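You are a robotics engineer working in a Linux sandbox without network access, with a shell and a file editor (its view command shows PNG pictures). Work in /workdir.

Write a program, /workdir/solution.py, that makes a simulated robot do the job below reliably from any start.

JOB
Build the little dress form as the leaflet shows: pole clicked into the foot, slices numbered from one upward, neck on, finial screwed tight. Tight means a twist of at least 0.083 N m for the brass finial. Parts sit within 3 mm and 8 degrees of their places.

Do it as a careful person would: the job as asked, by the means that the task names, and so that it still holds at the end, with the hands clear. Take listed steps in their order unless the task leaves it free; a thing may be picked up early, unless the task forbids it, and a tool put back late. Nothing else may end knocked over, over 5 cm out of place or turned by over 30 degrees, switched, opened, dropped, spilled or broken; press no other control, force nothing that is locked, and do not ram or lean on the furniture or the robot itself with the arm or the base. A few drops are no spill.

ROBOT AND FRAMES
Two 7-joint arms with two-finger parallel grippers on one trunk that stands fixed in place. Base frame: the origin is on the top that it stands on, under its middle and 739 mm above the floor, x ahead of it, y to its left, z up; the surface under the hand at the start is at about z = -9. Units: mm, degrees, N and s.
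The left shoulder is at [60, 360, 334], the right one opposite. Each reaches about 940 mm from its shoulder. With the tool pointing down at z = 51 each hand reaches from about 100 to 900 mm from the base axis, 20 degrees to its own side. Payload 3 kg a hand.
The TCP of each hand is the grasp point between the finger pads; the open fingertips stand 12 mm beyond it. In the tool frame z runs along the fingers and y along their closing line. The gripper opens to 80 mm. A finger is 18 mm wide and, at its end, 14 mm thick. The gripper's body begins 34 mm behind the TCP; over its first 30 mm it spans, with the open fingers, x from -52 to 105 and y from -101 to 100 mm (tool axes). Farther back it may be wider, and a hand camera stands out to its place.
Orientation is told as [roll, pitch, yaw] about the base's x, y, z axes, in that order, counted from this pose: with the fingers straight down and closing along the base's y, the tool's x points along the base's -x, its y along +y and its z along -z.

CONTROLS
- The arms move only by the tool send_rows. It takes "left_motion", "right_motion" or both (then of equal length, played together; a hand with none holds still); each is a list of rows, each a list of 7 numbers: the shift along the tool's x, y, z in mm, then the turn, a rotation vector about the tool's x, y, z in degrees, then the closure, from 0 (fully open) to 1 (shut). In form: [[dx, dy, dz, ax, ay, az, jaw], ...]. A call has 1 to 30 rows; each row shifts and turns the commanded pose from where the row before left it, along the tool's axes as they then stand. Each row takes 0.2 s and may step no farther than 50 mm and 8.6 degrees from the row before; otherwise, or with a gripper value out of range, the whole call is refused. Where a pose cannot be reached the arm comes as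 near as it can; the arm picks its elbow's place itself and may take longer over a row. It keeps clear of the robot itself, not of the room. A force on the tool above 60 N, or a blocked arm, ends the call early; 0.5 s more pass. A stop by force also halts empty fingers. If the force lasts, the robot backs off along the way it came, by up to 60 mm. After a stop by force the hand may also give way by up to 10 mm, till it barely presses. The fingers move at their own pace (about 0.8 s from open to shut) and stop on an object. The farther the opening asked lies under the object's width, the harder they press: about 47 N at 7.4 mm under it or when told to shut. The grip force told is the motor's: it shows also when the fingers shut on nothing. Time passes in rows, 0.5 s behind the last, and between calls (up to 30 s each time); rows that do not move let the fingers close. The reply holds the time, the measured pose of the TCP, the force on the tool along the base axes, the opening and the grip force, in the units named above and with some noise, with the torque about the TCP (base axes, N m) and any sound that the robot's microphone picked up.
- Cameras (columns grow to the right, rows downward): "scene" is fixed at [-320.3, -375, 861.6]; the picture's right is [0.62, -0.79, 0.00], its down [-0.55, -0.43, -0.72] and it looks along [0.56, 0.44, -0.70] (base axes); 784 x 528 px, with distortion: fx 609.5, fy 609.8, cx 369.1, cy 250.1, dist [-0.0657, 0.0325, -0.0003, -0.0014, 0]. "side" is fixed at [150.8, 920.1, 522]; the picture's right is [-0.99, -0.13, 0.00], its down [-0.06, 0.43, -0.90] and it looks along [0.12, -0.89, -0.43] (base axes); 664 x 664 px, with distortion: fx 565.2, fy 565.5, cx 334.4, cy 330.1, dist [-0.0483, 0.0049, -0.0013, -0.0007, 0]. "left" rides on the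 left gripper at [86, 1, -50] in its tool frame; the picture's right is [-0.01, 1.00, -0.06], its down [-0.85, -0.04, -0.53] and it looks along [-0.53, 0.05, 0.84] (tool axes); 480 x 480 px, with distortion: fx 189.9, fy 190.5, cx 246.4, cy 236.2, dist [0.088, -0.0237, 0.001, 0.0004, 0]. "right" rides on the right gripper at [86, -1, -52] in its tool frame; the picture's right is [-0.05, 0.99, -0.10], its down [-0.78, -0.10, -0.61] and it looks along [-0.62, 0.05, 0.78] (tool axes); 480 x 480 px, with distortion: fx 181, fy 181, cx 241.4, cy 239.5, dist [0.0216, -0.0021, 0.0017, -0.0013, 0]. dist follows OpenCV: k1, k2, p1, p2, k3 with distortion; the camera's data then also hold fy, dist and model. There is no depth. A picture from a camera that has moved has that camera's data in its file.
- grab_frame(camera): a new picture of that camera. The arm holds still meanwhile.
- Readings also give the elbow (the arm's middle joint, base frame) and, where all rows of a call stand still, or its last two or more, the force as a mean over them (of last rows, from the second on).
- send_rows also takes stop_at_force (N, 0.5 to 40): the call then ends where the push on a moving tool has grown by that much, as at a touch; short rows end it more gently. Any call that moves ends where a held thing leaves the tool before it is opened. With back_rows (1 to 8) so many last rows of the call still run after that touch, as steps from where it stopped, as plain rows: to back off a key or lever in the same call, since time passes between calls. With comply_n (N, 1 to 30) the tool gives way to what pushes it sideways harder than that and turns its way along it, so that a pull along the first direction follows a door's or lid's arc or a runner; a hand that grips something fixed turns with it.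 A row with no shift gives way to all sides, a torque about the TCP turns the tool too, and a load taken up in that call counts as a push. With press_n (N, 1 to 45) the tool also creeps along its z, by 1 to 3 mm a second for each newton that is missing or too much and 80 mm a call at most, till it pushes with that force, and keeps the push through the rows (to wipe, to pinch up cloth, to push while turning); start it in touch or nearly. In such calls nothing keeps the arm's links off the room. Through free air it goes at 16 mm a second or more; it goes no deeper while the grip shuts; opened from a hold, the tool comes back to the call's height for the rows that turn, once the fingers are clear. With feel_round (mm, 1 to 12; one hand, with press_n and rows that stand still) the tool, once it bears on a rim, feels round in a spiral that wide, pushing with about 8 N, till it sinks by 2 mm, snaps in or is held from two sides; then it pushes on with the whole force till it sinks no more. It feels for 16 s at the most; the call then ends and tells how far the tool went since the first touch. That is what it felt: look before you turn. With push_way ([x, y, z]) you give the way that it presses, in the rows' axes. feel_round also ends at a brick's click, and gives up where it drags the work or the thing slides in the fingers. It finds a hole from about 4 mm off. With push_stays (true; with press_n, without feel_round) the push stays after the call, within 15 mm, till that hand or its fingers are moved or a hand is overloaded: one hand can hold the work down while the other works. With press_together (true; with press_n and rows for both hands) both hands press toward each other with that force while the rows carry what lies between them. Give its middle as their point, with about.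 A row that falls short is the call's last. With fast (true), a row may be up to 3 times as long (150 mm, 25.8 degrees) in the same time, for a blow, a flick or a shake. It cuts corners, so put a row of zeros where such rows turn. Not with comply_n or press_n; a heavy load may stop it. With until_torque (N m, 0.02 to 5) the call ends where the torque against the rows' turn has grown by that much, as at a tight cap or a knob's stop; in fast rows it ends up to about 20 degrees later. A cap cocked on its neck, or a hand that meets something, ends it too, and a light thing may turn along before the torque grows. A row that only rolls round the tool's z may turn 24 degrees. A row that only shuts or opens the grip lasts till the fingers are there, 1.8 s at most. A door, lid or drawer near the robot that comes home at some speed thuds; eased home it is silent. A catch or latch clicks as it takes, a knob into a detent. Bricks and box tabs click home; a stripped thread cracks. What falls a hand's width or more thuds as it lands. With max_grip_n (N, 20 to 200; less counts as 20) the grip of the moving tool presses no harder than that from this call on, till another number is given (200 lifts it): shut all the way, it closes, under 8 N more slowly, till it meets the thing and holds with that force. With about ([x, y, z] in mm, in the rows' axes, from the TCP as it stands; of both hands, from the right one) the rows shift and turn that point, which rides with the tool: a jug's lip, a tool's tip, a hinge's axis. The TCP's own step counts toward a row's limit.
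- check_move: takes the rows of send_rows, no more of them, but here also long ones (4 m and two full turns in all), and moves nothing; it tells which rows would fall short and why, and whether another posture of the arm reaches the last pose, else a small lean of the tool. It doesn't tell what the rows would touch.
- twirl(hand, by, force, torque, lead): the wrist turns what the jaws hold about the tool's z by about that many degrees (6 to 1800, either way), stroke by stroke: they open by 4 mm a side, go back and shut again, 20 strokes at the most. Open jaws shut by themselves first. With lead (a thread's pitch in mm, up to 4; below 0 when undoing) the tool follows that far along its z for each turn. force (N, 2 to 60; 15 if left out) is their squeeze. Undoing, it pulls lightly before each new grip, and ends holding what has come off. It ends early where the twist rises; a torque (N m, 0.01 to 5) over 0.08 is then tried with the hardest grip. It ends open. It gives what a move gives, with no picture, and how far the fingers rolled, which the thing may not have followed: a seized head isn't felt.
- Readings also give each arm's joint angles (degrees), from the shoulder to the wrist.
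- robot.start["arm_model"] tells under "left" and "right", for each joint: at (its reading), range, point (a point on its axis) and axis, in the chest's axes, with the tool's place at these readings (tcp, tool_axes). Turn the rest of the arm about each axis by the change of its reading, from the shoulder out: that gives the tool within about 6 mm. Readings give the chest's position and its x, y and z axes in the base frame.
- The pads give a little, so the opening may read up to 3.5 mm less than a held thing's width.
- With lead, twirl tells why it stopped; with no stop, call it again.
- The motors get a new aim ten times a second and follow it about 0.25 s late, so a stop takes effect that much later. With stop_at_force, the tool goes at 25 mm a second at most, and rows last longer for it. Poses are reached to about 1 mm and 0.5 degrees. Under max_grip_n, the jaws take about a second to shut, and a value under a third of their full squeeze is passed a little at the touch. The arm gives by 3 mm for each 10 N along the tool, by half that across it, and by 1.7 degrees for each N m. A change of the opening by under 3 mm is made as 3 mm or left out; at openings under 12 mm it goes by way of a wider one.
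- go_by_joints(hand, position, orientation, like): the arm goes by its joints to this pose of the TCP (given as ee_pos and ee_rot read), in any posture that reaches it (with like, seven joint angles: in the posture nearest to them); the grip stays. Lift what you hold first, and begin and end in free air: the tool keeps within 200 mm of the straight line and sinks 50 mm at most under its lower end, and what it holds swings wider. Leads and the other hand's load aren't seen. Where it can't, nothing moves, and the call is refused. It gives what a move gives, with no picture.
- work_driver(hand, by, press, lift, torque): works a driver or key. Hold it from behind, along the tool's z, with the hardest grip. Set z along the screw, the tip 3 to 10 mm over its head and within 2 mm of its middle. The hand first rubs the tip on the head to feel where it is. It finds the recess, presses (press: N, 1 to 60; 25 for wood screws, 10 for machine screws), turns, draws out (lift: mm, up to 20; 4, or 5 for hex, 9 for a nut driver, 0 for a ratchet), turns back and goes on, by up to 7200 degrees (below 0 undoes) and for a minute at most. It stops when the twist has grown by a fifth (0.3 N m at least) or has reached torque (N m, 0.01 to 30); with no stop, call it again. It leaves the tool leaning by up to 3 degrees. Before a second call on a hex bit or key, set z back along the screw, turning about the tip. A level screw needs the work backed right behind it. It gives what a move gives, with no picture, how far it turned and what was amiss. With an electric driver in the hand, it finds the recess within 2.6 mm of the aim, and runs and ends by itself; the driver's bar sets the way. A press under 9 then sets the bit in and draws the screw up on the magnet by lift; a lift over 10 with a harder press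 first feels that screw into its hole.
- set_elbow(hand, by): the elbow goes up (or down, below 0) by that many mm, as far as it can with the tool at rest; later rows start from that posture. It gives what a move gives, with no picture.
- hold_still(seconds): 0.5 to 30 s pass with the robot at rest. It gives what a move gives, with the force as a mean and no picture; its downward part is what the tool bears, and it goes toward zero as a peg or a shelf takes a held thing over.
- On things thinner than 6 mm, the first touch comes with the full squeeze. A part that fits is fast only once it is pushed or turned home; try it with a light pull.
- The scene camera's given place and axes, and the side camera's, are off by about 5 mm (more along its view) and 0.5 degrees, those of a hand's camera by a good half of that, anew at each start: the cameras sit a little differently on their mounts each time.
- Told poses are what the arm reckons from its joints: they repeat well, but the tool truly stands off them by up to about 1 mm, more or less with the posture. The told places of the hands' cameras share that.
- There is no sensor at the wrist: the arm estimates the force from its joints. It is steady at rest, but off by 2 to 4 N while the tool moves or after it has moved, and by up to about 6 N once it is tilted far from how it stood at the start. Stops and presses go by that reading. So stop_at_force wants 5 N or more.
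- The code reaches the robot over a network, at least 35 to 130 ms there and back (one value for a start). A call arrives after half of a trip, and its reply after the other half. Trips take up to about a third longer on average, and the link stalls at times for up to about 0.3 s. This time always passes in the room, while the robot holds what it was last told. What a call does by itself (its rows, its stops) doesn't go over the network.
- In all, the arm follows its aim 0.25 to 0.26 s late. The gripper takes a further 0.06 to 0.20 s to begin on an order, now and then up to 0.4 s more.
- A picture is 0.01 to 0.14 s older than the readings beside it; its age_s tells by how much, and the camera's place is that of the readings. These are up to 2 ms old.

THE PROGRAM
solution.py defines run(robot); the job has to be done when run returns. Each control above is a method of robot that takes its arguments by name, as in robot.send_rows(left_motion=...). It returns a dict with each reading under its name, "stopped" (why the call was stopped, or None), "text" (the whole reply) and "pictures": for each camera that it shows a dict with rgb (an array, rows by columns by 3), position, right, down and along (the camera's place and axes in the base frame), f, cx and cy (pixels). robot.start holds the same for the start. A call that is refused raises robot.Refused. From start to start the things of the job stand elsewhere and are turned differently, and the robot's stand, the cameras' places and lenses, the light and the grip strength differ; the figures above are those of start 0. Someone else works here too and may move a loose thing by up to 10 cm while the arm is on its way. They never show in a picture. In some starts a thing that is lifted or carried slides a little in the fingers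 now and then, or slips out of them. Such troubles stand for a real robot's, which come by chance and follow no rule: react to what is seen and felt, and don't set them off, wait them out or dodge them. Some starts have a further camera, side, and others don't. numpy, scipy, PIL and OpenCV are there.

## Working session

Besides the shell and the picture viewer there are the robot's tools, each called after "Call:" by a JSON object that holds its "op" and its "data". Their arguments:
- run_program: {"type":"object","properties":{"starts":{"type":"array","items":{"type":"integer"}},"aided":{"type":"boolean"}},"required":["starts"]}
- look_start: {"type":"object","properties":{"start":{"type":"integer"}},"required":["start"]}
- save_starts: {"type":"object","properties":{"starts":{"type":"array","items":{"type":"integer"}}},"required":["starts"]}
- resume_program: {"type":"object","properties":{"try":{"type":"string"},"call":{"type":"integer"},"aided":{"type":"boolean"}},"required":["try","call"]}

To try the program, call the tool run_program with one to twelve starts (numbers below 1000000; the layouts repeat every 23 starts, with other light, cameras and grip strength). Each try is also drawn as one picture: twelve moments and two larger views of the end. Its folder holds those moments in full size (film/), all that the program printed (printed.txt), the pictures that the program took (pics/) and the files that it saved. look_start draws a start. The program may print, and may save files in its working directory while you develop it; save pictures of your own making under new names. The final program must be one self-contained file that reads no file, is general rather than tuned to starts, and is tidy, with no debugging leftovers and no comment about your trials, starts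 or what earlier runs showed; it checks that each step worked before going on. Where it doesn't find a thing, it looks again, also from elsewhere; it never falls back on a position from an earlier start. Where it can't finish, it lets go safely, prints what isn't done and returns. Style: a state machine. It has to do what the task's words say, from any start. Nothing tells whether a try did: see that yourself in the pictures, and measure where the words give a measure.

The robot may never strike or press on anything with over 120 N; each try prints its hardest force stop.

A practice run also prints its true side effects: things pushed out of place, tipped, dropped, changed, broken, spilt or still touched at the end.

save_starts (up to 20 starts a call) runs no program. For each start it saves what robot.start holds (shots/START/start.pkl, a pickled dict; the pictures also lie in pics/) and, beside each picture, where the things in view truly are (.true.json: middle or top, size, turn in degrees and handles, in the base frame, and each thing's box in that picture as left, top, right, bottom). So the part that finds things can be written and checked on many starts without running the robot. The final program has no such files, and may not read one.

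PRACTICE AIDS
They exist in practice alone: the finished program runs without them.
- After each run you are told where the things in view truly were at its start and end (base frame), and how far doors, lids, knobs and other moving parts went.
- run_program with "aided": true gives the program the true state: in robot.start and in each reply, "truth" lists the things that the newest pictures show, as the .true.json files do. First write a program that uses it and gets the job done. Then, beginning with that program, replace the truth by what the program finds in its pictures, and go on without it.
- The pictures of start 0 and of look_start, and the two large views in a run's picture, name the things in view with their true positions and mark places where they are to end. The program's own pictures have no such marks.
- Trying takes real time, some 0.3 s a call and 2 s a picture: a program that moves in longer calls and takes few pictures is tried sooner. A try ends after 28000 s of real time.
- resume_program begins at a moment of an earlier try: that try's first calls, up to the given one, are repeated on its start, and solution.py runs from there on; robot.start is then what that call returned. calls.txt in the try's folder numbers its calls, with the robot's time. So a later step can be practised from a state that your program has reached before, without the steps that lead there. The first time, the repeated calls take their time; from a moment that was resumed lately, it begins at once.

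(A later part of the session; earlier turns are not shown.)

```bash
cd /workdir && cat src/35_finding.py
```

```text
# ---------------------------------------------------------------- finding the things

@cache
def pattern(name):
    """The look of the marks on a shape's top, at one pixel to the millimetre."""
    fine, (a, b) = 8, (25, 12) if name in SLICES else (12, 9)
    marks = SHAPES[name].marks
    canvas = np.zeros(((2 * b + 1) * fine, (2 * a + 1) * fine), np.float32)
    for group, level in ((marks[:1], marks[0][1] or -0.15), (marks[1:], marks[-1][1] * 0.9)):
        cv2.fillPoly(canvas, [((loop[:, :2] + [a + 0.5, b + 0.5]) * fine).astype(np.int32) for loop, _ in group], level)
    return cv2.GaussianBlur(cv2.resize(canvas, (2 * a + 1, 2 * b + 1), interpolation=cv2.INTER_AREA), (0, 0), 0.9)


def read_marks(view, names, T, scale, reach, turns):
    """For each name, how like its marks the picture is around the pose T, and the pose where it is most so."""
    b, a = np.array(pattern(names[0]).shape) // 2 + reach
    x, y = np.meshgrid(np.arange(-a, a + 1.0), np.arange(-b, b + 1.0))
    top = np.stack([x, y, np.full(x.shape, SHAPES[names[0]].height)], -1) * scale
    best = dict.fromkeys(names, (0.0, T))
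    for turn in turns:
        turned = T @ pose(angles=(0, 0, turn))
        points = apply(turned, top)
        patch, shown = sample(view.light, view.project(points)[0]), view.shows(points)
        covered = cv2.matchTemplate(shown.astype(np.float32), np.ones_like(pattern(names[0])), cv2.TM_CCORR)
        for name in names:
            likeness = cv2.matchTemplate(patch, pattern(name), cv2.TM_CCOEFF_NORMED)
            _, score, _, spot = cv2.minMaxLoc(likeness * (covered > 0.9 * pattern(name).size))
            if score > best[name][0]:
                best[name] = score, turned @ pose([*(np.array(spot) - reach) * scale, 0])
    return best


def turn_to_marks(body, views, reach):
    """Turns a round body so that its hole lies as the views show it, and tells how like a hole that is."""
    turns = span(87, 6)
    scores = [np.mean([read_marks(view, [body.name], body.T, body.scale, reach, [turn])[body.name][0] for view in views] or 0)
              for turn in turns]
    body.T = body.T @ pose(angles=(0, 0, turns[np.argmax(scores)]))
    return max(scores)


def best_views(views, point, count):
    """The views that show a point in most detail."""
    around = point + disc(22, 0, 6)
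    return sorted([view for view in views if view.shows(around).all()], key=lambda view: -view.detail(point))[:count]


class Map:
    """What views agree on, as seen from above at one height."""

    STEP = 2.5

    def __init__(self, views, height):
        x, y = np.meshgrid(np.arange(30, 660, self.STEP), np.arange(-680, 760, self.STEP))
        self.points = np.stack([x, y, np.full(x.shape, height)], -1)
        self.warm, self.blue, self.dark, total = np.zeros((4, *x.shape))
        for view in views:
            weight = view.detail(self.points) * view.shows(self.points)
            pixels = view.project(self.points)[0]
            tint = sample(view.tint, pixels) - view.eye.cast
            self.warm += weight * (tint > 0.17)
            self.blue += weight * (tint < -0.17)
            self.dark += weight * (np.abs(tint) < 0.25) * (sample(view.light, pixels) < 0.8 * np.median(view.light))
            total += weight
        for layer in (self.warm, self.blue, self.dark):
            layer /= np.maximum(total, 0.15)

    def brush(self, radius):
        return cv2.getStructuringElement(cv2.MORPH_ELLIPSE, (2 * int(radius / self.STEP) + 1,) * 2)

    def bulk(self, layer, radius):
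        """Where a layer has room for a disc of that radius."""
        return cv2.morphologyEx((layer > 0.5).astype(np.uint8), cv2.MORPH_OPEN, self.brush(radius))

    def patches(self, mask):
        """The points of each connected patch of a mask, the largest first."""
        count, labels = cv2.connectedComponents(mask)
        return sorted((self.points[labels == k] for k in range(1, count)), key=len, reverse=True)

    def small_fry(self, layer):
        """A layer without the patches that are far larger than any part."""
        labels = cv2.connectedComponents(self.bulk(layer, 5))[1]
        return layer * ((labels == 0) | (np.bincount(labels.ravel())[labels] * self.STEP ** 2 < 22000))

    def peaks(self, layer, inner, outer, least):
        """The middles of the patches that fill a disc of the inner radius and end before the outer one."""
        away = norm(np.stack(np.meshgrid(*[span(outer + 10, self.STEP)] * 2)), axis=0)
        core, ring = away < inner, (away > outer) & (away < outer + 10)
        score = cv2.filter2D(layer, -1, core / core.sum() - ring / ring.sum())
        score = cv2.GaussianBlur(score, (0, 0), inner / self.STEP / 3)
        tops = (score > least) & (score == cv2.dilate(score, self.brush(1.5 * inner)))
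        return self.points[tops][np.argsort(-score[tops])]

    def without(self, layer, bodies, rim):
        """A layer with the ground that bodies stand on left out."""
        keep = np.ones(layer.shape, np.uint8)
        for body in bodies:
            cells = (body.world(body.shape.points)[:, :2] - self.points[0, 0, :2]) / self.STEP
            cv2.fillConvexPoly(keep, cv2.convexHull(cells.round().astype(np.int32)), 0)
        return layer * cv2.erode(keep, self.brush(rim))


LEVEL = spread(3, 3, 0.05, 4)
LOOSE = spread(3, 4, 10, 5)
WIDE = (8, 6, 5, 4, 4, 3, 2.5, 2, 1.5)


def board_guesses(views, room):
    """The work board where it was last seen, and where the largest blue patch is."""
    if room.board is not None:
        yield Body("board", SHAPES["board"], room.board, room.scale)
    layout = Map(views, 0.0)
    for patch in layout.patches(layout.bulk(layout.blue, 14))[:1]:
        middle, sides, turn = cv2.minAreaRect(patch[:, :2].astype(np.float32))
        yield Body("board", SHAPES["board"], pose([*middle, -2], (0, 0, wrap(turn + 90 * (sides[0] > sides[1]), 180))),
                   max(sides) / 2 / BOARD[1])


def find_board(views, room):
    """The work board, with the cameras set right by its edges."""
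    for eye in {view.eye for view in views}:
        eye.cast = np.median(np.concatenate([view.tint[view.clear > 0] for view in views if view.eye is eye]))
    for board in board_guesses(views, room):
        sweep(board, views, [], span(16, 4), span(16, 4), span(8, 4), [0], [0], span(2, 0.7))
        share = fit([board], views, [spread(5, 5, 0.05, 2)], reaches=WIDE, calibrate=True)[0]
        if share > 0.3 and 0.85 < board.scale < 1.2:
            return board
    return None


def shown(shape, body, views):
    """What share of the edges of a shape, which is a detail of a body, the views show."""
    return fit([Body("detail", shape, body.T, body.scale)], views, [spread(0.5, 0.5, 0.05, 0.05)], reaches=(2, 1.5))[0]


def settle(body, views, room):
    """Fits a part that may lie askew, lays it flat if it all but is, and tells how well it fits."""
    others = room.others(body.name)
    share = fit([body], views, [LOOSE], others)[0]
    floor = room.floor(body.T[None, :3, 3], rim=0)[0]
    if tilt_of(body.T) * body.shape.outline[:, 0].max() < 120 and abs(body.T[2, 3] - floor) < 2.5:
        body.T = pose([*body.T[:2, 3], floor], (0, 0, yaw_of(body.T)))
        share = fit([body], views, [spread(2, 0.5, 0.05, 3)], others, reaches=(3, 2, 1.5))[0]
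    return share


def find_form(views, room, count):
    """The foot, with so many parts on it."""
    layout = Map(views, room.board[2, 3] + 12)
    spots = room.near_board(layout.peaks(layout.dark + layout.warm * (count > 1), 42, 58, 0.2), 60)[:3 + count // 2]
    found = []
    for spot in [body.T[:3, 3] for body in room.things.values() if body.name == "form"] + list(spots):
        form = Body("form", form_shape(count), pose([*spot[:2], room.board[2, 3]]), room.scale)
        seen = best_views(views, spot, 6)
        foot = Body("foot", SHAPES["foot"], form.T, room.scale)
        sweep(foot, seen, [], span(24, 2), span(24, 2), [0], [0], [0], [0])
        fit([foot], seen, [spread(3, 0.5, 0.05, 0.01)], reaches=(4, 4))
        if count:
            turned = [form.at(foot.T @ pose(angles=(0, 0, turn))) for turn in range(0, 180, 10)]
            form = max(turned, key=lambda body: sweep(body, seen[:4], [], *[[0]] * 6))
        else:
            turn_to_marks(foot, seen[:3], 3)
            form.T = foot.T
        found.append((fit([form], seen, [spread(2, 0.5, 0.05, 4)], reaches=(3, 2, 1.5))[0], form))
        if found[-1][0] > 0.6:
            break
    return likeliest(found, 0.35)


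def find_leaflet(views, room):
    """The leaflet stands beyond the board."""
    T = room.board @ pose([BOARD[0] * room.scale + 40, 0, room.table - room.board[2, 3]])
    leaflet = Body("leaflet", SHAPES["leaflet"], T)
    sweep(leaflet, views, [], span(42, 3), [0], [0], [0], [0], span(9, 0.75))
    sweep(leaflet, views, [], span(9, 3), span(140, 3), [0], [0], [0], span(1.5, 0.75))
    return likeliest([(fit([leaflet], views, [spread(5, 1, 0.05, 2)])[0], leaflet)], 0.3)


def find_clutter(views, room):
    """Low mounds over whatever large, warm-coloured things lie beside the board."""
    layout = Map(views, room.table + 25)
    beside = np.abs(apply(inv(room.board), layout.points)[..., 1]) < 630
    mounds = []
    for patch in layout.patches(layout.bulk(layout.warm * beside, 55)):
        rim = cv2.convexHull(patch[:, :2].astype(np.float32))[:, 0]
        mounds.append(Body("clutter", Shape([Solid(np.c_[rim, np.zeros(len(rim))], np.c_[
            0.55 * rim + 0.45 * patch[:, :2].mean(0), np.full(len(rim), 95)])]), pose((0, 0, room.table))))
    return {("clutter", k): mound for k, mound in enumerate(mounds)}


def likeliest(found, least):
    share, body = max(found, key=lambda pair: pair[0], default=(0, None))
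    return body if share > least else None


def resting(name, spot, room, angles=(0, 0, 0)):
    """A part so turned, with its middle over a spot and its lowest point on the floor."""
    body = Body(name, SHAPES[name], pose(angles=angles), room.scale)
    return body.at(moved(body.T, [*(spot - body.middle)[:2], room.floor(spot[None], rim=10)[0] - body.outline[:, 2].min()]))


def find_slices(views, room, spots):
    """The slices that lie face up at these spots, told apart by their numbers."""
    scores, tried = np.zeros((len(spots), len(SLICES))), {}
    for j, spot in enumerate(spots):
        seen = best_views(views, spot, 5)
        reads = [read_marks(view, SLICES, resting(1, spot, room).T, room.scale, 12, span(86, 8)) for view in seen[:3]]
        likeness = np.array([np.mean([read[number][0] for read in reads] or 0) for number in SLICES])
        for k in np.flatnonzero(likeness > max(0.45, likeness.max() - 0.12)):
            body = tried[j, k] = Body(SLICES[k], SHAPES[SLICES[k]], likeliest([read[SLICES[k]] for read in reads], 0), room.scale)
            share = settle(body, seen, room)
            if DEBUG and share > 0.5: print("   slice", body.name, np.array([likeness[k], share, shown(INK[body.name], body, seen[:3])]))
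            if share > 0.45 and shown(INK[body.name], body, seen[:3]) > 0.35:
                scores[j, k] = 1 + likeness[k] + share
    found = {}
    for j, k in zip(*linear_sum_assignment(scores, maximize=True)):
        if scores[j, k] and all(flat_gap(tried[j, k].T, other.T) > 25 for other in found.values()):
            found[SLICES[k]] = tried[j, k]
    return found


def tumbled(name, spot, room):
    """A slice, the neck or the finial in all the ways that it may have come to rest at a spot."""
    leans = {"neck": [(0, 0), (180, 0), (95, 0), (0, 95)], "finial": [(0, 0), (0, 116)]}.get(
        name, [(0, 0), (22, 0), (0, 18), (180, 0), (202, 0), (180, 18)])
    return [resting(name, spot, room, (*lean, yaw)) for lean in leans for yaw in range(0, 360 if sum(lean) % 180 else 180, 15)]


def best_guess(guesses, views, room):
    """Fits the most promising of many guesses at how a part lies at one spot, and gives the best with how well it fits."""
    seen = best_views(views, guesses[0].middle, 6)
    others = [body for body in room.others(guesses[0].name) if body.gap(guesses[0].middle[None])[0] < 90]
    guesses = sorted(guesses, key=lambda body: -sweep(body, seen[:4], others, span(12, 2), span(12, 2), *[[0]] * 4,
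                                                      frame=pose(body.middle), marked=body.name not in SLICES))
    found = []
    for upright in (True, False):
        for body in [body for body in guesses if body.upright == upright][:4]:
            found.append((fit([body], seen, [LOOSE], others, (4, 3, 3, 2, 2, 1.5))[0], body.at(body.T)))
            turn = min(5, 300 / body.height)
            sweep(body, seen[:4], others, span(2, 2), span(2, 2), span(6, 3), span(2 * turn, turn), span(2 * turn, turn),
                  span(turn, turn), frame=pose(body.middle))
            found.append((fit([body], seen, [LOOSE], others, (3, 3, 2, 2, 1.5))[0], body))
    share, body = max(found, key=lambda pair: pair[0])
    if DEBUG: print("   guess", body.name, body.middle, [round(max([float(s) for s, b in found if b.upright == u] or [0]), 2) for u in (1, 0)])
    if body.upright:
        settle(body, seen, room)
    return share, body


def find_tumbled(views, room, names, spots):
    """Those of the named parts that lie at these spots, any way up."""
    shares, found = dict.fromkeys(names, 0), {}
    for spot in spots:
        tried = [best_guess(tumbled(name, spot, room), views, room) for name in names if shares[name] < 0.75]
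        for share, body in sorted(tried, key=lambda pair: pair[0] + 0.13 * pair[1].upright)[-1:]:
            if share > max(shares[body.name], 0.55 if body.upright else 0.68):
                shares[body.name], found[body.name] = share, body
    return found


def bars(views, room):
    """The spots and headings at which two long edges run side by side, as far apart as the pole is wide."""
    layout = Map([], room.board[2, 3] + 9)
    grain, total = np.zeros(layout.points.shape[:2], complex), 0.15
    for view in views:
        weight = view.detail(layout.points) * view.shows(layout.points)
        top = sample(view.smooth, view.project(layout.points)[0])
        slopes = (cv2.Sobel(top, -1, 1, 0) + 1j * cv2.Sobel(top, -1, 0, 1)) ** 2
        grain += weight * slopes.sum(-1) / (np.abs(slopes).sum(-1) + 1500)
        total += weight
    grain = layout.without(grain / total, room.things.values(), 3)
    headings, scores = np.arange(0, 180, 3), []
    x, y = np.meshgrid(*[span(80, layout.STEP)] * 2)
    for way in np.exp(-1j * np.radians(headings)):
        along = (x + 1j * y) * way
        lines = [np.exp(-(along.imag - side * room.scale) ** 2 / 4) * (np.abs(along.real) < 76) for side in (8.4, -8.4)]
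        scores.append(np.minimum(*[cv2.filter2D(-(grain * way ** 2).real, -1, line / line.sum()) for line in lines]))
    best = np.max(scores, 0) * room.over_board(layout.points, 190)
    tops = np.argwhere((best > 0.15) & (best == cv2.dilate(best, layout.brush(25))))
    return [(layout.points[j, k], headings[np.argmax([score[j, k] for score in scores])])
            for j, k in sorted(tops, key=lambda top: -best[tuple(top)])]


def find_pole(views, room):
    """The pole, standing in its holder or fallen over."""
    pole = Body("pole", SHAPES["pole"], moved(room.things["holder"].T, 4 * UP), room.scale)
    found = [(fit([pole], views, [spread(2, 1, 1, 4)], room.others("pole"))[0], pole.at(pole.T))]
    if found[0][0] < 0.7:
        pole.T = moved(room.things["holder"].T, 4 * UP)
        sweep(pole, views, room.others("pole"), [0], [0], range(0, 20, 4), span(12, 0.8), span(12, 0.8), [0])
        found.append((fit([pole], views, [LOOSE], room.others("pole"), (3, 3, 2, 2, 1.5))[0], pole))
    for spot, heading in bars(views, room)[:5] if likeliest(found, 0.6) is None else ():
        lying = [resting("pole", spot, room, (90 + lean, 0, heading + 90)) for lean in span(12, 3)]
        found.append(best_guess([body.at(body.T @ pose(shift * UP)) for body in lying for shift in span(48, 24)], views, room))
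    if DEBUG: print("   pole", [round(float(share), 2) for share, _ in found])
    pole = likeliest(found, 0.45)
    return pole and stud_end(pole, views)


def stud_end(pole, views):
    """The pole as it is or end for end, whichever puts its stud where the views show one."""
    ends = [pole] + [pole.at(pole.T @ pose(157.7 * UP, (180, 0, 0)))] * (not pole.upright)
    if DEBUG: print("   studs", np.array([shown(SHAPES["stud"], body, views) for body in ends]))
    return max(ends, key=lambda body: shown(SHAPES["stud"], body, views))


def take_stock(views, room, count):
    """Fills the room with what the views show, so many parts being on the form."""
    board = find_board(views, room)
    if board is None:
        raise Trouble("the work board is not in sight")
    room.furnish(board.T, board.scale)
    holder = Body("holder", SHAPES["holder"], board.T @ pose(HOLDER_ON_BOARD * board.scale, (0, 0, 90)), board.scale)
    fixed = {"holder": holder, "leaflet": find_leaflet(views, room), "form": find_form(views, room, count)}
    for name, body in fixed.items():
        if body is None:
            raise Trouble(f"the {name} is not in sight")
    room.things = fixed | find_clutter(views, room)
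    layout = Map(views, room.board[2, 3] + 10)
    warm = layout.without(layout.warm, fixed.values(), 4)
    slices = find_slices(views, room, room.near_board(layout.peaks(warm, 22, 45, 0.45), 190)[:16])
    room.things |= {name: slices[name] for name in ORDER[count:] if name in slices}
    calibrate(views, room, board)
    for group, size in ((SLICES, (22, 45, 0.45)), (("neck", "finial"), (11, 20, 0.3))):
        spots = layout.peaks(layout.without(layout.small_fry(warm), room.things.values(), 5), *size)
        missing = [name for name in ORDER[count:] if name in group and name not in room.things]
        room.things |= find_tumbled(views, room, missing, room.near_board(spots, 190)[:6])
    if not count and (pole := find_pole(views, room)):
        room.things["pole"] = pole
    calibrate(views, room, board)


def calibrate(views, room, board):
    """Fits the board, the things on it and the cameras to one another."""
    bodies = [board] + [body for body in room.things.values() if body.name not in ("leaflet", "clutter")]
    fit(bodies, views, [LOOSE if tilt_of(body.T) > 0.5 else LEVEL for body in bodies], reaches=(3, 3, 2, 2, 1.5), calibrate=True)
    room.furnish(board.T, board.scale)


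def recognise(body, view, others, slack):
    """Fits a part to one close view, and tells whether it is there and is the part that it was taken for."""
    share = fit([body], [view], [slack], others, (6, 5, 4, 3, 2, 2, 1.5))[0]
    if DEBUG: print("   recognise", body.name, round(share, 2))
    if body.name == "pole":
        return share > 0.4 and stud_end(body, [view]) is body
    if body.name not in SLICES or not body.upright:
        return share > 0.4
    reads = {number: read[0] for number, read in read_marks(view, SLICES, body.T, body.scale, 2, [0]).items()}
    if DEBUG: print("   reads", np.round(list(reads.values()), 2), round(shown(INK[body.name], body, [view]), 2))
    return min(share, shown(INK[body.name], body, [view])) > 0.4 and reads[body.name] > max(reads.values()) - 0.02


def find_mounted(name, views, form):
    """How far over its place on the form the views show a part; infinite if it is not there."""
    seat = form.T @ pose(SEATS[name] * form.scale * UP)
    body = Body(name, SHAPES[name], seat, form.scale)
    sweep(body, views, [form], [0], [0], range(0, 9, 2), [0], [0], span(3, 3))
    share = fit([body], views, [spread(0.6, 3, 1, 3)], [form], (3.4, 3, 2, 2, 1.5))[0]
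    if DEBUG: print("   mounted", name, round(share, 2), between(seat, body.T)[:3])
    return body.T[2, 3] - seat[2, 3] if share > 0.55 else np.inf


def study_form(form, count, view, others):
    """Fits the form, with so many parts on it, to a close view, and tells whether it is there. The pole's top counts most."""
    share = fit([form], [view], [spread(2, 0.1, 0.05, 3)], others)[0]
    if count:
        tip = Body("tip", SHAPES["tip"], form.T, form.scale)
        top = [Body(name, SHAPES[name], form.T @ pose((SEATS[name] * form.scale - 1) * UP), form.scale)
               for name in ORDER[1:count][-1:]]
        tip_share = fit([tip], [view], [spread(1.5, 0.3, 0.02, 3)], top + others, (4, 3, 2, 2, 1.5))[0]
        if DEBUG: print("   form %.2f tip %.2f" % (share, tip_share), between(form.T, tip.T)[:3])
        if tip_share > 0.45:
            form.T = tip.T
    return share > 0.35


def load_guesses(body, view):
    """Where a part in the fingers may be: as it was, or slid and swung by a little or by more."""
    yield body.at(body.T)
    swing = min(4, 100 / body.height)
    for far in (1, 3):
        guess = body.at(body.T)
        sweep(guess, [view], [], span(4 * far, far), span(2, 1), span(4 * far, far), span(swing, swing),
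              span(2 * swing * far, swing * far), span(3 * far, 3 * far))
        yield guess
    pads = view.tool @ inv(PAD)
    swung = [body.at(pads @ pose(angles=(0, turn, 0)) @ inv(pads) @ body.T) for turn in span(84, 12)]
    yield from sorted(swung, key=lambda guess: -sweep(guess, [view], [], span(6, 2), [0], span(6, 2), [0], span(6, swing), [0],
                                                      frame=pads))[:3]
    for drop, pitch in product((0, -5), (0, 15, -15, 35, -35)) if body.name in SLICES else ():
        T = body.T @ pose(drop * UP, (0, pitch, 0))
        yield body.at(read_marks(view, [body.name], T, body.scale, 30, span(48, 4))[body.name][1])


def study_load(held, view):
    """The part in the fingers where a view shows it, with its pose in the tool's frame; None if it is not there."""
    found = []
    for body in load_guesses(held.at(view.tool @ held.T), view):
        fit([body], [view], [spread(2, 2, 3, 3)], reaches=(3.4,) * 4 if len(found) < 3 else (8, 6, 5, 3.4, 3.4))
        found.append((fit([body], [view], [spread(1, 1, 1, 2)], reaches=(3, 2, 2, 1.5, 1.5))[0], body))
        if DEBUG: print("   load", len(found), round(found[-1][0], 2), between(DOWN, inv(view.tool) @ body.T)[:3])
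        if max(share for share, _ in found) > 0.8 - 0.04 * min(len(found), 3):
            break
    body = likeliest(found, 0.4)
    return body and body.at(inv(view.tool) @ body.T)


DEBUG = False
```

```bash
cd /workdir && cat src/40_kinematics.py src/50_room.py
```

```text
# ---------------------------------------------------------------- arm model

DOWN = np.diag([-1.0, 1.0, -1.0, 1.0])


def tool_pose(position, angles=(0, 0, 0)):
    return pose(position, angles) @ DOWN


def balls(*groups):
    """Rows of x, y, z and radius from pairs of points and their radius."""
    return np.vstack([np.c_[np.atleast_2d(points), np.full(len(np.atleast_2d(points)), radius)]
                      for points, radius in groups])


def finger_balls(opening):
    half = opening / 2
    one = balls((corners([-7, 0, 7], [half + 2, half + 12], [10, 3, -4]), 2),
                (corners([-5, 5], [half + 10], [-12]), 7), (corners([0], [half + 15], [-25]), 12))
    return np.vstack([one, one * [1, -1, 1, 1]])


def palm_balls(camera):
    return balls((corners([-10, 10], np.linspace(-79, 79, 9), [-56, -82]), 22),
                 (corners([-9, 9], [-91, -70, 70, 91], [-44]), 10),
                 (corners([-36], [0], [-51, -75]), 17), (corners([0], [0], [-115, -140]), 47),
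                 (corners([0], [-55, 55], [-125]), 35),
                 (row_of([36, 0, -76], camera, 4), 10), (camera + [5, 0, -6], 19))


HAND_ROUGH = balls((corners([0], [-60, 0, 60], [-70, -120]), 52), (corners([0], [-35, 35], [-15]), 32), ([80, 0, -60], 32))
ROBOT_GAP = 10.0


class Chain:
    """The joints and links of one arm. Joint angles are in degrees, one posture to a row."""

    def __init__(self, model, chest):
        self.rest = np.array(model["at"], float)
        self.low, self.high = np.array(model["range"], float).T
        self.points = apply(chest, np.array(model["point"], float))
        axes = np.array(model["axis"], float) @ chest[:3, :3].T
        self.axes = axes / norm(axes, axis=1)[:, None]
        tool = pose(model["tcp"])
        tool[:3, :3] = Rotation.from_matrix(np.transpose(model["tool_axes"])).as_matrix()
        self.tool = chest @ tool
        self.shoulder = self.points[0]
        self.sense = np.sign(self.axes[0, 2])
        self.skin = self.link_balls()

    def link_balls(self):
        """Balls that cover each link at the rest posture, from the shoulder to the wrist."""
        shoulder, _, upper, elbow, wrist, _, _ = self.points
        up, across, along, hinge, ahead, inward, out = self.axes * self.sense
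        neck = self.tool[:3, 3] - 207 * self.tool[:3, 2]
        return [
            balls((row_of(shoulder - 190 * up, shoulder - 90 * up, 3), 60),
                  (row_of(shoulder - 72 * across, shoulder + 72 * across, 5), 57)),
            balls((row_of(shoulder + 70 * along, upper - 110 * along, 4), 60)),
            balls((upper - 65 * along, 58), (row_of(elbow - 55 * hinge, elbow + 55 * hinge, 3), 57)),
            balls((row_of(wrist - 330 * ahead, wrist - 280 * ahead, 2), 58)),
            balls((row_of(wrist - 230 * ahead, wrist - 185 * ahead + 15 * inward, 2), 56),
                  (row_of(wrist - 140 * ahead + 50 * inward, wrist - 45 * ahead + 85 * inward, 4), 42),
                  (row_of(wrist + 35 * inward, wrist + 75 * inward, 2), 56)),
            balls((row_of(wrist, neck, 3), 53), (neck - 35 * self.tool[:3, 2], 50))]

    def links(self, q):
        """How each link has moved from the rest posture."""
        T, out = np.eye(4), []
        for point, axis, turn in zip(self.points, self.axes, np.radians(q - self.rest).T):
            step = np.tile(np.eye(4), (len(q), 1, 1))
            step[:, :3, :3] = Rotation.from_rotvec(turn[:, None] * axis).as_matrix()
            step[:, :3, 3] = point - step[:, :3, :3] @ point
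            T = T @ step
            out.append(T)
        return np.stack(out, 1)

    def forward(self, q):
        return self.links(q)[:, 6] @ self.tool

    def cover(self, q, hand):
        """The balls of the links and the hand for each posture: their middles, radii and link numbers."""
        links = self.links(q)
        links[:, 6] = links[:, 6] @ self.tool
        groups = [*self.skin, hand]
        middles = [apply_each(links[:, k], group[:, :3]) for k, group in enumerate(groups)]
        numbers = np.concatenate([np.full(len(group), k) for k, group in enumerate(groups)])
        return np.concatenate(middles, 1), np.vstack(groups)[:, 3], numbers

    def solve(self, goals, swivel=0.0):
        """Elbow-up postures for tool poses, and how many degrees each keeps from the joints' limits."""
        goals = np.asarray(goals)
        out = goals[:, :2, 3] - self.shoulder[:2]
        bearing = np.degrees(np.arctan2(out[:, 1], out[:, 0]))
        yaw = np.degrees(np.arctan2(-goals[:, 0, 1], goals[:, 1, 1]))
        q = np.tile([0.0, 10, 0, 130, 0, 45, 0], (len(goals), 1))
        q[:, 0], q[:, 2], q[:, 6] = self.sense * bearing - swivel, swivel, self.sense * wrap(bearing - yaw)
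        free = [0, 1, 3, 4, 5, 6]
        for _ in range(12):
            links = self.links(q)
            tool = links[:, 6] @ self.tool
            turn = Rotation.from_matrix(goals[:, :3, :3] @ tool[:, :3, :3].transpose(0, 2, 1)).as_rotvec()
            miss = np.c_[goals[:, :3, 3] - tool[:, :3, 3], 300 * turn]
            axes = np.einsum("nkij,kj->nki", links[:, :, :3, :3], self.axes)
            points = np.einsum("nkij,kj->nki", links[:, :, :3, :3], self.points) + links[:, :, :3, 3]
            J = np.concatenate([np.cross(axes, tool[:, None, :3, 3] - points), 300 * axes], 2)[:, free]
            step = np.degrees(np.linalg.solve(J @ J.transpose(0, 2, 1) + 30 * np.eye(6), J @ miss[..., None]))[..., 0]
            q[:, free] += step / np.maximum(1, np.abs(step).max(1) / 25)[:, None]
        middle = (self.low[6] + self.high[6]) / 2
        q[:, 6] = middle + wrap(q[:, 6] - middle)
        spare = np.minimum(q - self.low, self.high - q).min(1)
        return q, np.where(norm(miss, axis=1) < 0.5, spare, -90)


# ---------------------------------------------------------------- the room and the ways through it

class Trouble(Exception):
    """A step did not go as it should."""


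def block(name, xs, ys, zs, T=np.eye(4)):
    return Body(name, Shape([Solid(corners(xs, ys, zs))]), T)


class Room:
    """What is known of everything that the arms have to keep clear of."""

    GIVE = 3.0  # surfaces count as this much lower, so that fingertips may come down close to them

    def __init__(self, shoulders):
        self.things = {}
        self.table, self.board, self.scale = 0.0, None, 1.0
        self.plates = [(shoulder + [-30, 0, -333], (132, 98)) for shoulder in shoulders]
        post = Shape([Solid(disc(55, -20, 16), disc(52, 64, 16)), Solid(corners([-115, 66], [-28, 28], [86, 101]), disc(32, 64, 16)),
                      Solid(disc(20, 100, 16), disc(20, 700, 16) - [150, 0, 0])])
        base = Shape([Solid(disc(104, -333, 32), disc(104, -185, 32), disc(75, -155, 32))])
        self.stand = [Body("stand", post, np.eye(4))] + [Body("stand", base, pose(shoulder)) for shoulder in shoulders] + [
            block("plate", [-a, a], [-b, b], [-20, -self.GIVE], pose(top)) for top, (a, b) in self.plates]
        self.around = [block("bench", [100, 800], [-700, 700], [-20, 195]),
                       Body("bench", Shape([Solid(corners([500, 800], [-700, 700], [195]),
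                                                  corners([550, 800], [-700, 700], [275]))]), np.eye(4)),
                       block("wall", [-800, 800], [-900, -490], [-20, 1200]),
                       block("shelf", [330, 900], [-900, 900], [790, 1200])]

    def furnish(self, board, scale):
        """Sets the table, the walls and the shelf by the work board. Its x points away from the robot."""
        self.board, self.scale, self.table = board, scale, board[2, 3] - BOARD[2] * scale
        depth, length = BOARD[:2] * scale
        self.around = [block("table", [-900, 900], [-1200, 1200], [-200, -BOARD[2] * scale - self.GIVE], board),
                       block("board", [-depth, depth], [-length, length], [-20, -self.GIVE], board),
                       block("wall", [-900, 900], [-1200, -635], [-20, 1200], board),
                       block("wall", [350, 900], [-1200, 1200], [-20, 1200], board),
                       block("shelf", [20, 900], [-1200, 1200], [795, 1200], board)]

    def others(self, name):
        return [body for other, body in self.things.items() if other != name]

    def over_board(self, points, rim):
        return (np.abs(apply(inv(self.board), points)[..., :2]) < BOARD[:2] * self.scale + rim).all(-1)

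    def near_board(self, points, rim):
        return points[self.over_board(points, rim)]

    def floor(self, points, rim=3.0):
        """The height of the table, board or plate under each point, their rims taken so much farther out."""
        heights = np.full(points.shape[:-1], self.table)
        heights[self.over_board(points, rim)] = self.board[2, 3]
        for top, size in self.plates:
            heights[(np.abs(points - top)[..., :2] < np.add(size, rim)).all(-1)] = top[2]
        return heights

    def gaps(self, middles, radii, skip=()):
        """The least gap between each set of balls and the room."""
        bodies = self.stand + self.around + [body for name, body in self.things.items() if name not in skip]
        return np.min([body.gap(middles, radii).min(-1) for body in bodies], 0)


class Arm:
    """One arm: its readings, its moves, and the planning of them."""

    MARGIN = 16.0
    SWIVELS = (0, 20, -20, 40, -40, 60, -60)

    def __init__(self, side, link):
        self.side, self.link = side, link
        self.outward = 1 if side == "left" else -1
        start = link.readings
        chest = pose(start["chest position"])
        chest[:3, :3] = np.transpose(start["chest axes"])
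        self.chain = Chain(start["arm_model"][side], chest)
        self.eye = Eye(start["pictures"][side], self.T)
        self.palm = palm_balls(self.eye.mount[:3, 3])
        self.aim, self.opening = self.T, 80.0
        self.held = None  # the body in the fingers, with its pose in the tool's frame
        self.room = self.other = None
        self.park = tool_pose((480, 350 * self.outward, 450))
        self.park_q = self.chain.solve([self.park])[0][0]

    def reading(self, name):
        return np.array(self.link.readings[f"{self.side}_{name}"], float)

    @property
    def T(self):
        return tool_pose(self.reading("ee_pos"), self.reading("ee_rot"))

    @property
    def q(self):
        return self.reading("joint angles")

    @property
    def width(self):
        return float(self.reading("width"))

    @property
    def gripping(self):
        return self.width > 6 and self.reading("finger_force") > 5

    @property
    def release(self):
        """The opening at which the fingers are clear of what they grip."""
        return min(80, self.width + (6 if self.held and by_wall(self.held) else 14))

    @property
    def stowed(self):
        return np.abs(self.q - self.park_q).max() < 10

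    # planning

    def reluctance(self, body):
        """What it costs to use this arm rather than the other one."""
        return 1.5 * self.stowed + (body.T[1, 3] * self.outward < 0)

    def hand(self, opening=None):
        """Balls that cover the hand as it is, with its load, or else bare at a given opening."""
        groups = [finger_balls(self.width if opening is None else opening), self.palm]
        if self.held and opening is None:
            core = row_of(*self.held.world(np.outer([6, self.held.shape.height - 6], UP)), 12)
            groups.append(balls((self.held.outline, 0), (core, 5)))
        return np.vstack(groups)

    def hand_gaps(self, tools, opening, skip=()):
        """The least gap between the bare hand and the room, for each tool pose."""
        hand = self.hand(opening)
        return self.room.gaps(apply_each(tools, hand[:, :3]), hand[:, 3], skip)

    def clearance(self, q, opening=None, skip=(), other_q=None):
        """The least gap between this arm and anything else, itself included, for each posture."""
        middles, radii, links = self.chain.cover(q, self.hand(opening))
        moving = links >= 2
        gaps = self.room.gaps(middles[:, moving], (radii + 8 * (links < 6))[moving], skip)
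        other_q = self.other.q if other_q is None else other_q
        theirs, sizes, _ = self.other.chain.cover(other_q[None], HAND_ROUGH)
        apart = cdist(middles.reshape(-1, 3), theirs[0]).reshape(len(q), len(radii), -1) - radii[:, None] - sizes
        far, near = links >= 5, links <= 1
        own = norm(middles[:, far, None] - middles[:, None, near], axis=-1) - radii[far, None] - radii[near]
        return np.min([gaps, apart.min((1, 2)) - ROBOT_GAP, own.min((1, 2)) - ROBOT_GAP], 0)

    def postures(self, paths, **options):
        """For each path of tool poses: the best posture at each pose, its least clearance, and the cost of the swivel."""
        paths = np.asarray(paths)
        best = np.zeros((*paths.shape[:2], 7)), np.full(len(paths), -99.0), np.zeros(len(paths))
        merit = np.full(len(paths), -99.0)
        for swivel in self.SWIVELS:
            cost = abs(swivel) / 8
            todo = np.flatnonzero(merit < self.MARGIN + 4 - cost)
            if not len(todo):
                break
            q, spare = self.chain.solve(paths[todo].reshape(-1, 4, 4), swivel)
            q, spare = q.reshape(len(todo), -1, 7), spare.reshape(len(todo), -1).min(1)
            good = (spare > 1.5) & (np.abs(np.diff(q, axis=1)) < 100).all((1, 2))
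            if good.any():
                todo, q, spare = todo[good], q[good], spare[good]
                gaps = self.clearance(q.reshape(-1, 7), **options).reshape(len(todo), -1).min(1)
                worth = np.minimum(gaps, self.MARGIN + 4) - cost - np.maximum(8 - spare, 0)
                better = worth > merit[todo]
                merit[todo[better]] = worth[better]
                for store, values in zip(best, (q, gaps, np.full(len(todo), cost))):
                    store[todo[better]] = values[better]
        return best

    def roll_room(self, way):
        """By how many degrees the tool can roll where it stands, clockwise (way 1) or back (way -1)."""
        chain, turns = self.chain, np.arange(10, 300, 10)
        q = self.q + np.outer(way * turns, np.eye(7)[6]) * np.sign(chain.axes[6] @ chain.tool[:3, 2])
        free = (np.minimum(q - chain.low, chain.high - q)[:, 6] > 20) & (self.clearance(q, 50, ["form"]) > 5)
        return 10 * np.append(free, False).argmin()

    def stations(self, ends, breadth):
        """Clear postures over and around two end postures; a greater breadth gives more, and more varied ones."""
        chance, poses = np.random.default_rng(breadth), []
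        for T in self.chain.forward(ends):
            inward, yaw = np.array([340 - T[0, 3], -T[1, 3], 0]), yaw_of(T @ DOWN)
            for rise, share in product((0, 50, 110, 180, 260), (0, 0.3, 0.65)):
                if rise or share:
                    poses.append(moved(T if rise < 100 else tool_pose(T[:3, 3], (0, 0, yaw)), share * inward + [0, 0, rise]))
            for _ in range(40 * breadth):
                shift = chance.normal(0, 60, 3) + chance.random() * inward + [0, 0, chance.uniform(0, 260)]
                poses.append(tool_pose(T[:3, 3] + shift, (0, 0, yaw + chance.normal(0, 40))))
                poses.append(moved(T, chance.normal(0, 35, 3) + [0, 0, 30]))
        q, gaps, _ = self.postures(np.array([T for T in poses if T[2, 3] < 480])[:, None])
        return q[gaps > self.MARGIN, 0]

    def route(self, goal, barred, breadth=0):
        """Postures that lead from here to a goal posture with straight joint moves between them."""
        ends = np.array([self.q, goal])
        nodes = np.vstack([ends, self.stations(ends, breadth)])
        slack = np.minimum(self.clearance(nodes) - 3, self.MARGIN)
        costs = 25 + norm((nodes[:, None] - nodes) * [1, 1, 0.5, 1, 0.3, 0.3, 0.3], axis=-1)
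        for a, b in barred:
            costs[np.ix_(np.abs(nodes - a).max(1) < 6, np.abs(nodes - b).max(1) < 6)] = np.inf
        checked = set()
        while len(checked) < 400:
            lengths, before = dijkstra(costs, indices=0, return_predecessors=True)
            if np.isinf(lengths[1]):
                break
            path = [1]
            while path[0]:
                path.insert(0, before[path[0]])
            hops = set(zip(path, path[1:])) - checked
            if not hops:
                return nodes[path[1:]]
            for a, b in hops:
                share = np.linspace(0, 1, int(costs[a, b] / 2.5))
                least = np.minimum(slack[a] + 25 * share, slack[b] + 25 * (1 - share)).clip(max=self.MARGIN - 3)
                if (self.clearance(nodes[a] + share[:, None] * (nodes[b] - nodes[a])) < least).any():
                    costs[a, b] = np.inf
                checked.add((a, b))
        if breadth < 2:
            return self.route(goal, barred, breadth + 1)
        raise Trouble(f"no clear way for the {self.side} arm")

    # moving

    def travel(self, T, q=None):
        """Goes through free air to a tool pose."""
        if q is None:
            q, gaps, _ = self.postures([[T]])
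            if gaps[0] < 3:
                raise Trouble(f"no room for the {self.side} arm")
            q = q[0, 0]
        barred = []
        while len(barred) < 8:
            way = self.route(q, barred)
            for node, goal in zip(way, [*self.chain.forward(way)[:-1], T]):
                angles = Rotation.from_matrix((goal @ DOWN)[:3, :3]).as_euler("xyz", degrees=True)
                try:
                    reply = self.link.call("go_by_joints", hand=self.side, position=goal[:3, 3].tolist(),
                                           orientation=angles.tolist(), like=node.tolist())
                except self.link.robot.Refused:
                    barred.append((self.q, node))
                    break
                self.aim = self.T if reply["stopped"] else goal
                if reply["stopped"]:
                    raise Trouble(f"the {self.side} arm was stopped on its way")
            else:
                return
        raise Trouble(f"the {self.side} arm was refused its way")

    def rows(self, rows, **options):
        """Sends rows of shift and turn at the present opening, and tells whether they were stopped or fell short."""
        jaw = 1 - self.opening / 80
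        for first in range(0, len(rows), 30):
            motion = [[*map(float, row), jaw] for row in rows[first:first + 30]]
            reply = self.link.call("send_rows", **{f"{self.side}_motion": motion}, **options)
            if reply["stopped"] or "out of reach" in reply["text"]:
                self.aim = self.T
                return True
            for row in motion:
                self.aim = self.aim @ nudge(np.r_[row[:3], np.radians(row[3:6])])
        return False

    def slide(self, T, step=20.0, **options):
        """Goes straight to a tool pose, and tells whether it was stopped on the way."""
        shift, turn = np.split(between(self.aim, T), 2)
        count = int(max(norm(shift) / step, np.degrees(norm(turn)) / 6)) + 1
        turned = Rotation.from_rotvec(np.arange(count)[:, None] * turn / count)
        return self.rows(np.c_[turned.inv().apply(shift / count), np.tile(np.degrees(turn) / count, (count, 1))], **options)

    def rise(self, height, step=20.0, **options):
        return self.slide(moved(self.aim, (0, 0, height)), step, **options)

    def withdraw(self, height):
        """Goes up, unless the hand is over everything already."""
        if self.aim[2, 3] < 260:
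            self.rise(height)

    def slide_exactly(self, T):
        """Goes straight to a tool pose, and tries again while the readings put the tool or its load beside it."""
        point = self.held.T if self.held else np.eye(4)
        self.slide(T)
        for _ in range(2):
            if flat_gap(self.T @ point, T @ point) > 0.6:
                self.rise(3)
                self.slide(T)

    def roll(self, angle, step, axis=DOWN, **options):
        """Turns clockwise about the z of a pose in the tool's frame, and tells whether that was stopped."""
        shift, turn = np.split(between(np.eye(4), axis @ pose(angles=(0, 0, -np.sign(angle) * step)) @ inv(axis)), 2)
        return self.rows([np.r_[shift, np.degrees(turn)]] * int(abs(angle) / step), **options)

    def stow(self):
        if not self.stowed:
            self.travel(self.park, self.park_q)

    def set_jaws(self, opening, squeeze=200):
        self.opening = float(np.clip(opening, 0, 80))
        self.rows(np.zeros((3, 6)), max_grip_n=squeeze)

    def let_go(self):
        if self.gripping:
            self.set_jaws(self.release)
        self.held = None

    def look(self, load=None):
        return View(self.link.robot.grab_frame(camera=self.side)["pictures"][self.side], self.eye, self.width, load)


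class Link:
    """The robot, with its newest readings and the sounds that it has heard."""

    def __init__(self, robot):
        self.robot, self.readings, self.sounds = robot, dict(robot.start), ""

    def call(self, control, **arguments):
        reply = getattr(self.robot, control)(**arguments)
        self.readings.update(reply)
        self.sounds += str(reply.get("heard", ""))
        return reply
```

```bash
cd /workdir && cat src/55_grips.py
```

```text
# ---------------------------------------------------------------- choosing grips

class Hold(Enum):
    SIDES = auto()  # across the part
    SNUG = auto()   # across it, with the fingers barely open because there is little room beside it
    LOW = auto()    # across a slice's bottom edge, which needs room under it
    WALL = auto()   # with one fingertip's corner in a slice's hole and the other on its end


def cross_grips(name, low):
    if name in SLICES:
        height, skews, shifts = (2.7, span(10, 10), span(21, 3)) if low else (7.5, span(30, 10), span(12, 12))
        ways = [((shift, 0, height), side + skew, abs(skew) / 2 + abs(shift) / 3)
                for side, skew, shift in product((0, 180), skews, shifts)]
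    elif name == "pole":
        ways = [((0, 0, 136 - lower), turn, turn % 180 / 15 + lower / 9) for turn in range(0, 360, 90) for lower in range(0, 97, 12)]
    else:
        ways = [((0, 0, 7.5), turn, 0) for turn in range(0, 360, 15)]
    for (point, turn, cost), pitch in product(ways, span(162, 9)):
        pads = tool_pose(point, (0, 0, turn)) @ pose(angles=(0, pitch, 0))
        cost += np.interp(pitch, [-162, -135, -60, 0, 60, 153, 162], [140, 90, 24, 0, 10, 70, 100])
        yield pads, 2 * np.abs((SHAPES[name].outline - point) @ pads[:3, 1]).max(), cost


def wall_grips(name):
    roll = 12 if SEAMS[name][0] < SEAMS[name - 1][0] else 7
    width = (SHAPES[name].outline[:, 0].max() - HOLE[0]) / np.cos(np.radians(roll))
    for end, side, pitch in product((0, 180), (90, -90), (18, 27, 36, 45, -18, -27, -36, -45)):
        rim = pose(angles=(0, 0, end)) @ pose((HOLE[0], 0, SLICE_HEIGHT), (0, roll, 0))
        corner = tool_pose((width / 2, 0, -2.5), (0, 0, side)) @ pose((-3.2 / np.tan(np.radians(2 * pitch)), 0, 0), (0, pitch, 0))
        yield rim @ corner @ pose((9 * np.sign(pitch), 0, -6)), width, abs(pitch - 27) / 9


@cache
def grips(name, hold):
    """Ways to hold a part: the pads' poses in its frame, its widths between them, and how awkward each way is."""
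    ways = wall_grips(name) if hold is Hold.WALL else cross_grips(name, hold is Hold.LOW)
    return [np.array(column) for column in zip(*ways)]


def finger_dip(room, tools, opening, rim=3.0):
    """How far the fingers at each tool pose would come below a hair's breadth over the floor."""
    fingers = np.vstack([finger_balls(opening), finger_balls(opening - 14)])
    middles = apply_each(tools, fingers[:, :3])
    return (room.floor(middles, rim) + 1.3 + fingers[:, 3] - middles[..., 2]).max(1).clip(min=0)


def reaches_under(body, tools):
    """Whether at each tool pose both fingertips come lower than a slice's underside, near its middle."""
    tips = body.local(apply_each(tools, corners(span(9, 3), [-body.breadth / 2, body.breadth / 2], [12])))
    return ((tips[..., 2] < -2) & (np.abs(tips[..., 0]) < 13)).reshape(len(tools), -1, 2).any(1).all(1)


def way_out(tool):
    """The tool's poses from a grip up to free air."""
    lifted = moved(tool, (0, 0, 32))
    return [tool, lifted, lifted @ pose((0, 0, -30))]


class Grip(NamedTuple):
    arm: Arm
    hold: Hold
    pads: np.ndarray  # in the part's frame
    opening: float
    q: np.ndarray  # the posture in free air over the part

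    def tool(self, body):
        tool = body.T @ self.pads @ PAD
        return moved(tool, (0, 0, finger_dip(self.arm.room, tool[None], self.opening)[0]))


def mount_ways(arm, form, held):
    """For each way round that a held part fits the form: the tool's poses to look from, at the entry, and at depth."""
    entry = SOCKET if held.name == "pole" else TIP
    depth = 3 if held.name == "finial" else min(26 + held.T[2, 3] - tilt_of(held.T) / 4,
                                                 (entry - SEATS[held.name] - 1) * form.scale)
    aside = held.shape.outline[:, 0].max() + 24
    ways = []
    for turn in range(0, 360, 30 if held.name == "finial" else 180):
        tool = form.T @ pose((0, 0, entry * form.scale), (0, 0, turn)) @ inv(held.T)
        back = tool[:3, :3] @ arm.eye.mount[:3, 3] * [-1, -1, 0]
        ways.append([moved(tool, aside * back / norm(back) + [0, 0, 14]), tool, moved(tool, (0, 0, -depth))])
    return ways


def strain(gaps, costs):
    """What it costs to take ways with these clearances."""
    return np.where(gaps > 3, costs + np.maximum(8 - gaps, 0) / 2, np.inf)


def mount_costs(arm, form, loads, opening):
    """How awkward it is to put a part on the form, for each way that the hand may hold it."""
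    fitting = [can_mount(held) for held in loads]
    if not any(fitting):
        return np.inf
    ways = np.array([mount_ways(arm, form, held) for held in loads])
    _, gaps, costs = arm.postures(ways.reshape(-1, 3, 4, 4), opening=opening, other_q=arm.other.park_q)
    return np.where(fitting, strain(gaps, costs).reshape(len(loads), -1).min(1), np.inf)


def by_wall(held):
    return held.name in SLICES and abs(held.T[1, 0]) > 0.85


def can_mount(held):
    """A slice's hole must be free, and the finial has to be turned, so it must lie along the tool."""
    return not by_wall(held) and held.T[2, 2] < -np.cos(np.radians(4 if held.name == "finial" else 75))


def choose_grip(arms, room, body, hold, shunned=()):
    """The handiest grip on a part, if possible one with which it can go straight onto the form; None if there is none."""
    pads, widths, costs = grips(body.name, hold)
    skip = [body.name] if hold is Hold.WALL else []
    pads = pads.copy()
    pads[:, :3, 3] *= body.scale
    widths = widths * body.scale
    openings = widths.round(1) + 5 if hold in (Hold.WALL, Hold.SNUG) else np.minimum(np.ceil(widths / 4 + 3) * 4, 80)
    tools = body.T @ pads @ PAD
    slants = np.degrees(np.arccos(-tools[:, 2, 2].clip(-1, 1)))
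    costs = costs + slants / 12 + sum(8 * (np.abs(pads - grip.pads)[:, :3, :3].max((1, 2)) < 0.3) for grip in shunned)
    usable = (slants < 50) & (np.abs(tools[:, 2, 1]) < 0.4) & (widths < 74)
    batches = []
    for opening in np.unique(openings[usable]):
        which = np.flatnonzero(usable & (openings == opening))
        dips = finger_dip(room, tools[which], opening, rim=5.5 if hold is Hold.LOW else 3)
        tools[which, 2, 3] += dips
        costs[which] += dips ** 2 / 3
        deep = reaches_under(body, tools[which]) if hold is Hold.LOW else dips < (1 if skip else 6.5)
        for arm in arms:
            clear = which[deep & (arm.hand_gaps(tools[which], opening, skip) > 3)]
            clear = clear[np.argsort(costs[clear])]
            batches += [(costs[clear[k]] + arm.reluctance(body), arm, opening, clear[k:k + 16]) for k in range(0, len(clear), 16)]
    best, least = None, np.inf
    for bound, arm, opening, which in sorted(batches, key=lambda batch: batch[0]):
        if bound > least - 2:
            break
        q, gaps, swivels = arm.postures([way_out(tool) for tool in tools[which]], opening=opening, skip=skip,
                                        other_q=arm.other.park_q)
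        totals = arm.reluctance(body) + costs[which] + strain(gaps, swivels)
        fair = totals < least
        if fair.any():
            loads = [body.at(inv(tool) @ body.T) for tool in tools[which[fair]]]
            totals[fair] += np.minimum(mount_costs(arm, room.things["form"], loads, opening), 20)
            k = totals.argmin()
            if totals[k] < least:
                best, least = Grip(arm, hold, pads[which[k]], opening, q[k, -1]), totals[k]
    choose_grip.cost = least
    return best


def cheapest(arm, ways, costs, opening):
    """Of ways that are each worth a cost, the best that an arm can take: its cost, its number and its last posture."""
    order, best = np.argsort(costs), (np.inf, None, None)
    order = order[arm.hand_gaps(np.array(ways)[order, 0], opening) > 3]
    for which in np.split(order, range(24, len(order), 24)):
        if not len(which) or costs[which[0]] > best[0] - 2:
            break
        q, gaps, swivels = arm.postures([ways[k] for k in which], opening=opening)
        totals = np.take(costs, which) + strain(gaps, swivels)
        if totals.min() < best[0]:
            best = totals.min(), which[totals.argmin()], q[totals.argmin(), -1]
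    return best


def resting_places(arm, room, ledge):
    """Poses with room around them for the hand's load, each with a cost. On a ledge, half of a slice overhangs the board."""
    if arm.held.name == "pole":
        return [(room.things["holder"].T @ pose(4 * UP, (0, 0, turn)), 0) for turn in (0, 180)]
    if ledge:
        depth, length = BOARD[:2] * room.scale - 5
        places = [pose(spot) for spot in corners([depth, -depth], span(length - 30, 30), [0])]
        places += [pose(spot, (0, 0, 90)) for spot in corners(span(depth - 25, 20), [length, -length], [0])]
    else:
        places = [pose(spot) for spot in corners(span(80, 40), span(270, 45), [0])]
    places = room.board @ places
    spots = places[:, :3, 3]
    space = np.min([body.gap(spots + 8 * UP) for body in room.things.values()], 0)
    cramp = np.maximum(130 - room.gaps(spots[:, None] + 140 * UP, np.zeros(1)), 0)
    cramp += 3 * np.maximum(75 - space, 0) + norm(spots - arm.T[:3, 3], axis=1) / 5 + 1000 * (space < 48)
    handy = (k for k in np.argsort(cramp)
             if choose_grip((arm, arm.other), room, arm.held.at(places[k]), Hold.LOW if ledge else Hold.SIDES))
    return [(places[k] @ pose(angles=(0, 0, turn)), cramp[k] / 10)
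            for k in islice(handy, 8) for turn in range(0, 360, 180 if ledge else 45)]


def choose_rest(arm, room, ledge):
    """Where the hand can lay its load down as upright as may be: the tool's pose, and a posture over it.

    A part that is held the wrong way up is let go on its edge, leaning so that it topples onto its underside.
    """
    held, opening = arm.held, arm.release
    tools, costs = [], []
    for (place, cost), lean in product(resting_places(arm, room, ledge), (0, 15, 28, 38, 48, 60, 70)):
        tool = place @ inv(held.T)
        axis = np.cross(UP, tool[:3, 2])
        if lean <= np.degrees(np.arccos(-tool[2, 2].clip(-1, 1))):
            body = held.at(place.copy())
            body.T[:3, :3] = Rotation.from_rotvec(lean * axis / max(norm(axis), 1e-9), degrees=True).as_matrix() @ place[:3, :3]
            tool = moved(body.T, (place[2, 3] - body.outline[:, 2].min()) * UP) @ inv(held.T)
            for drop in (0, 8, 16, 26, 38, 52, 70) if tilt_of(tool) > 40 else (0,):
                tools.append(moved(tool, drop * UP))
                costs.append(cost + lean / 2 + drop / 2 + np.degrees(norm(between(arm.T, tool)[3:])) / 60)
    tools = [moved(tool, dip * UP) for tool, dip in zip(tools, finger_dip(room, np.array(tools), opening))]
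    _, k, q = cheapest(arm, [way_out(tool) for tool in tools], costs, opening)
    if k is None and ledge:
        return choose_rest(arm, room, False)
    if k is None:
        raise Trouble(f"no place to lay {title(held.name)} down")
    return tools[k], q


def title(name):
    return f"slice {name}" if name in SLICES else f"the {name}"
```

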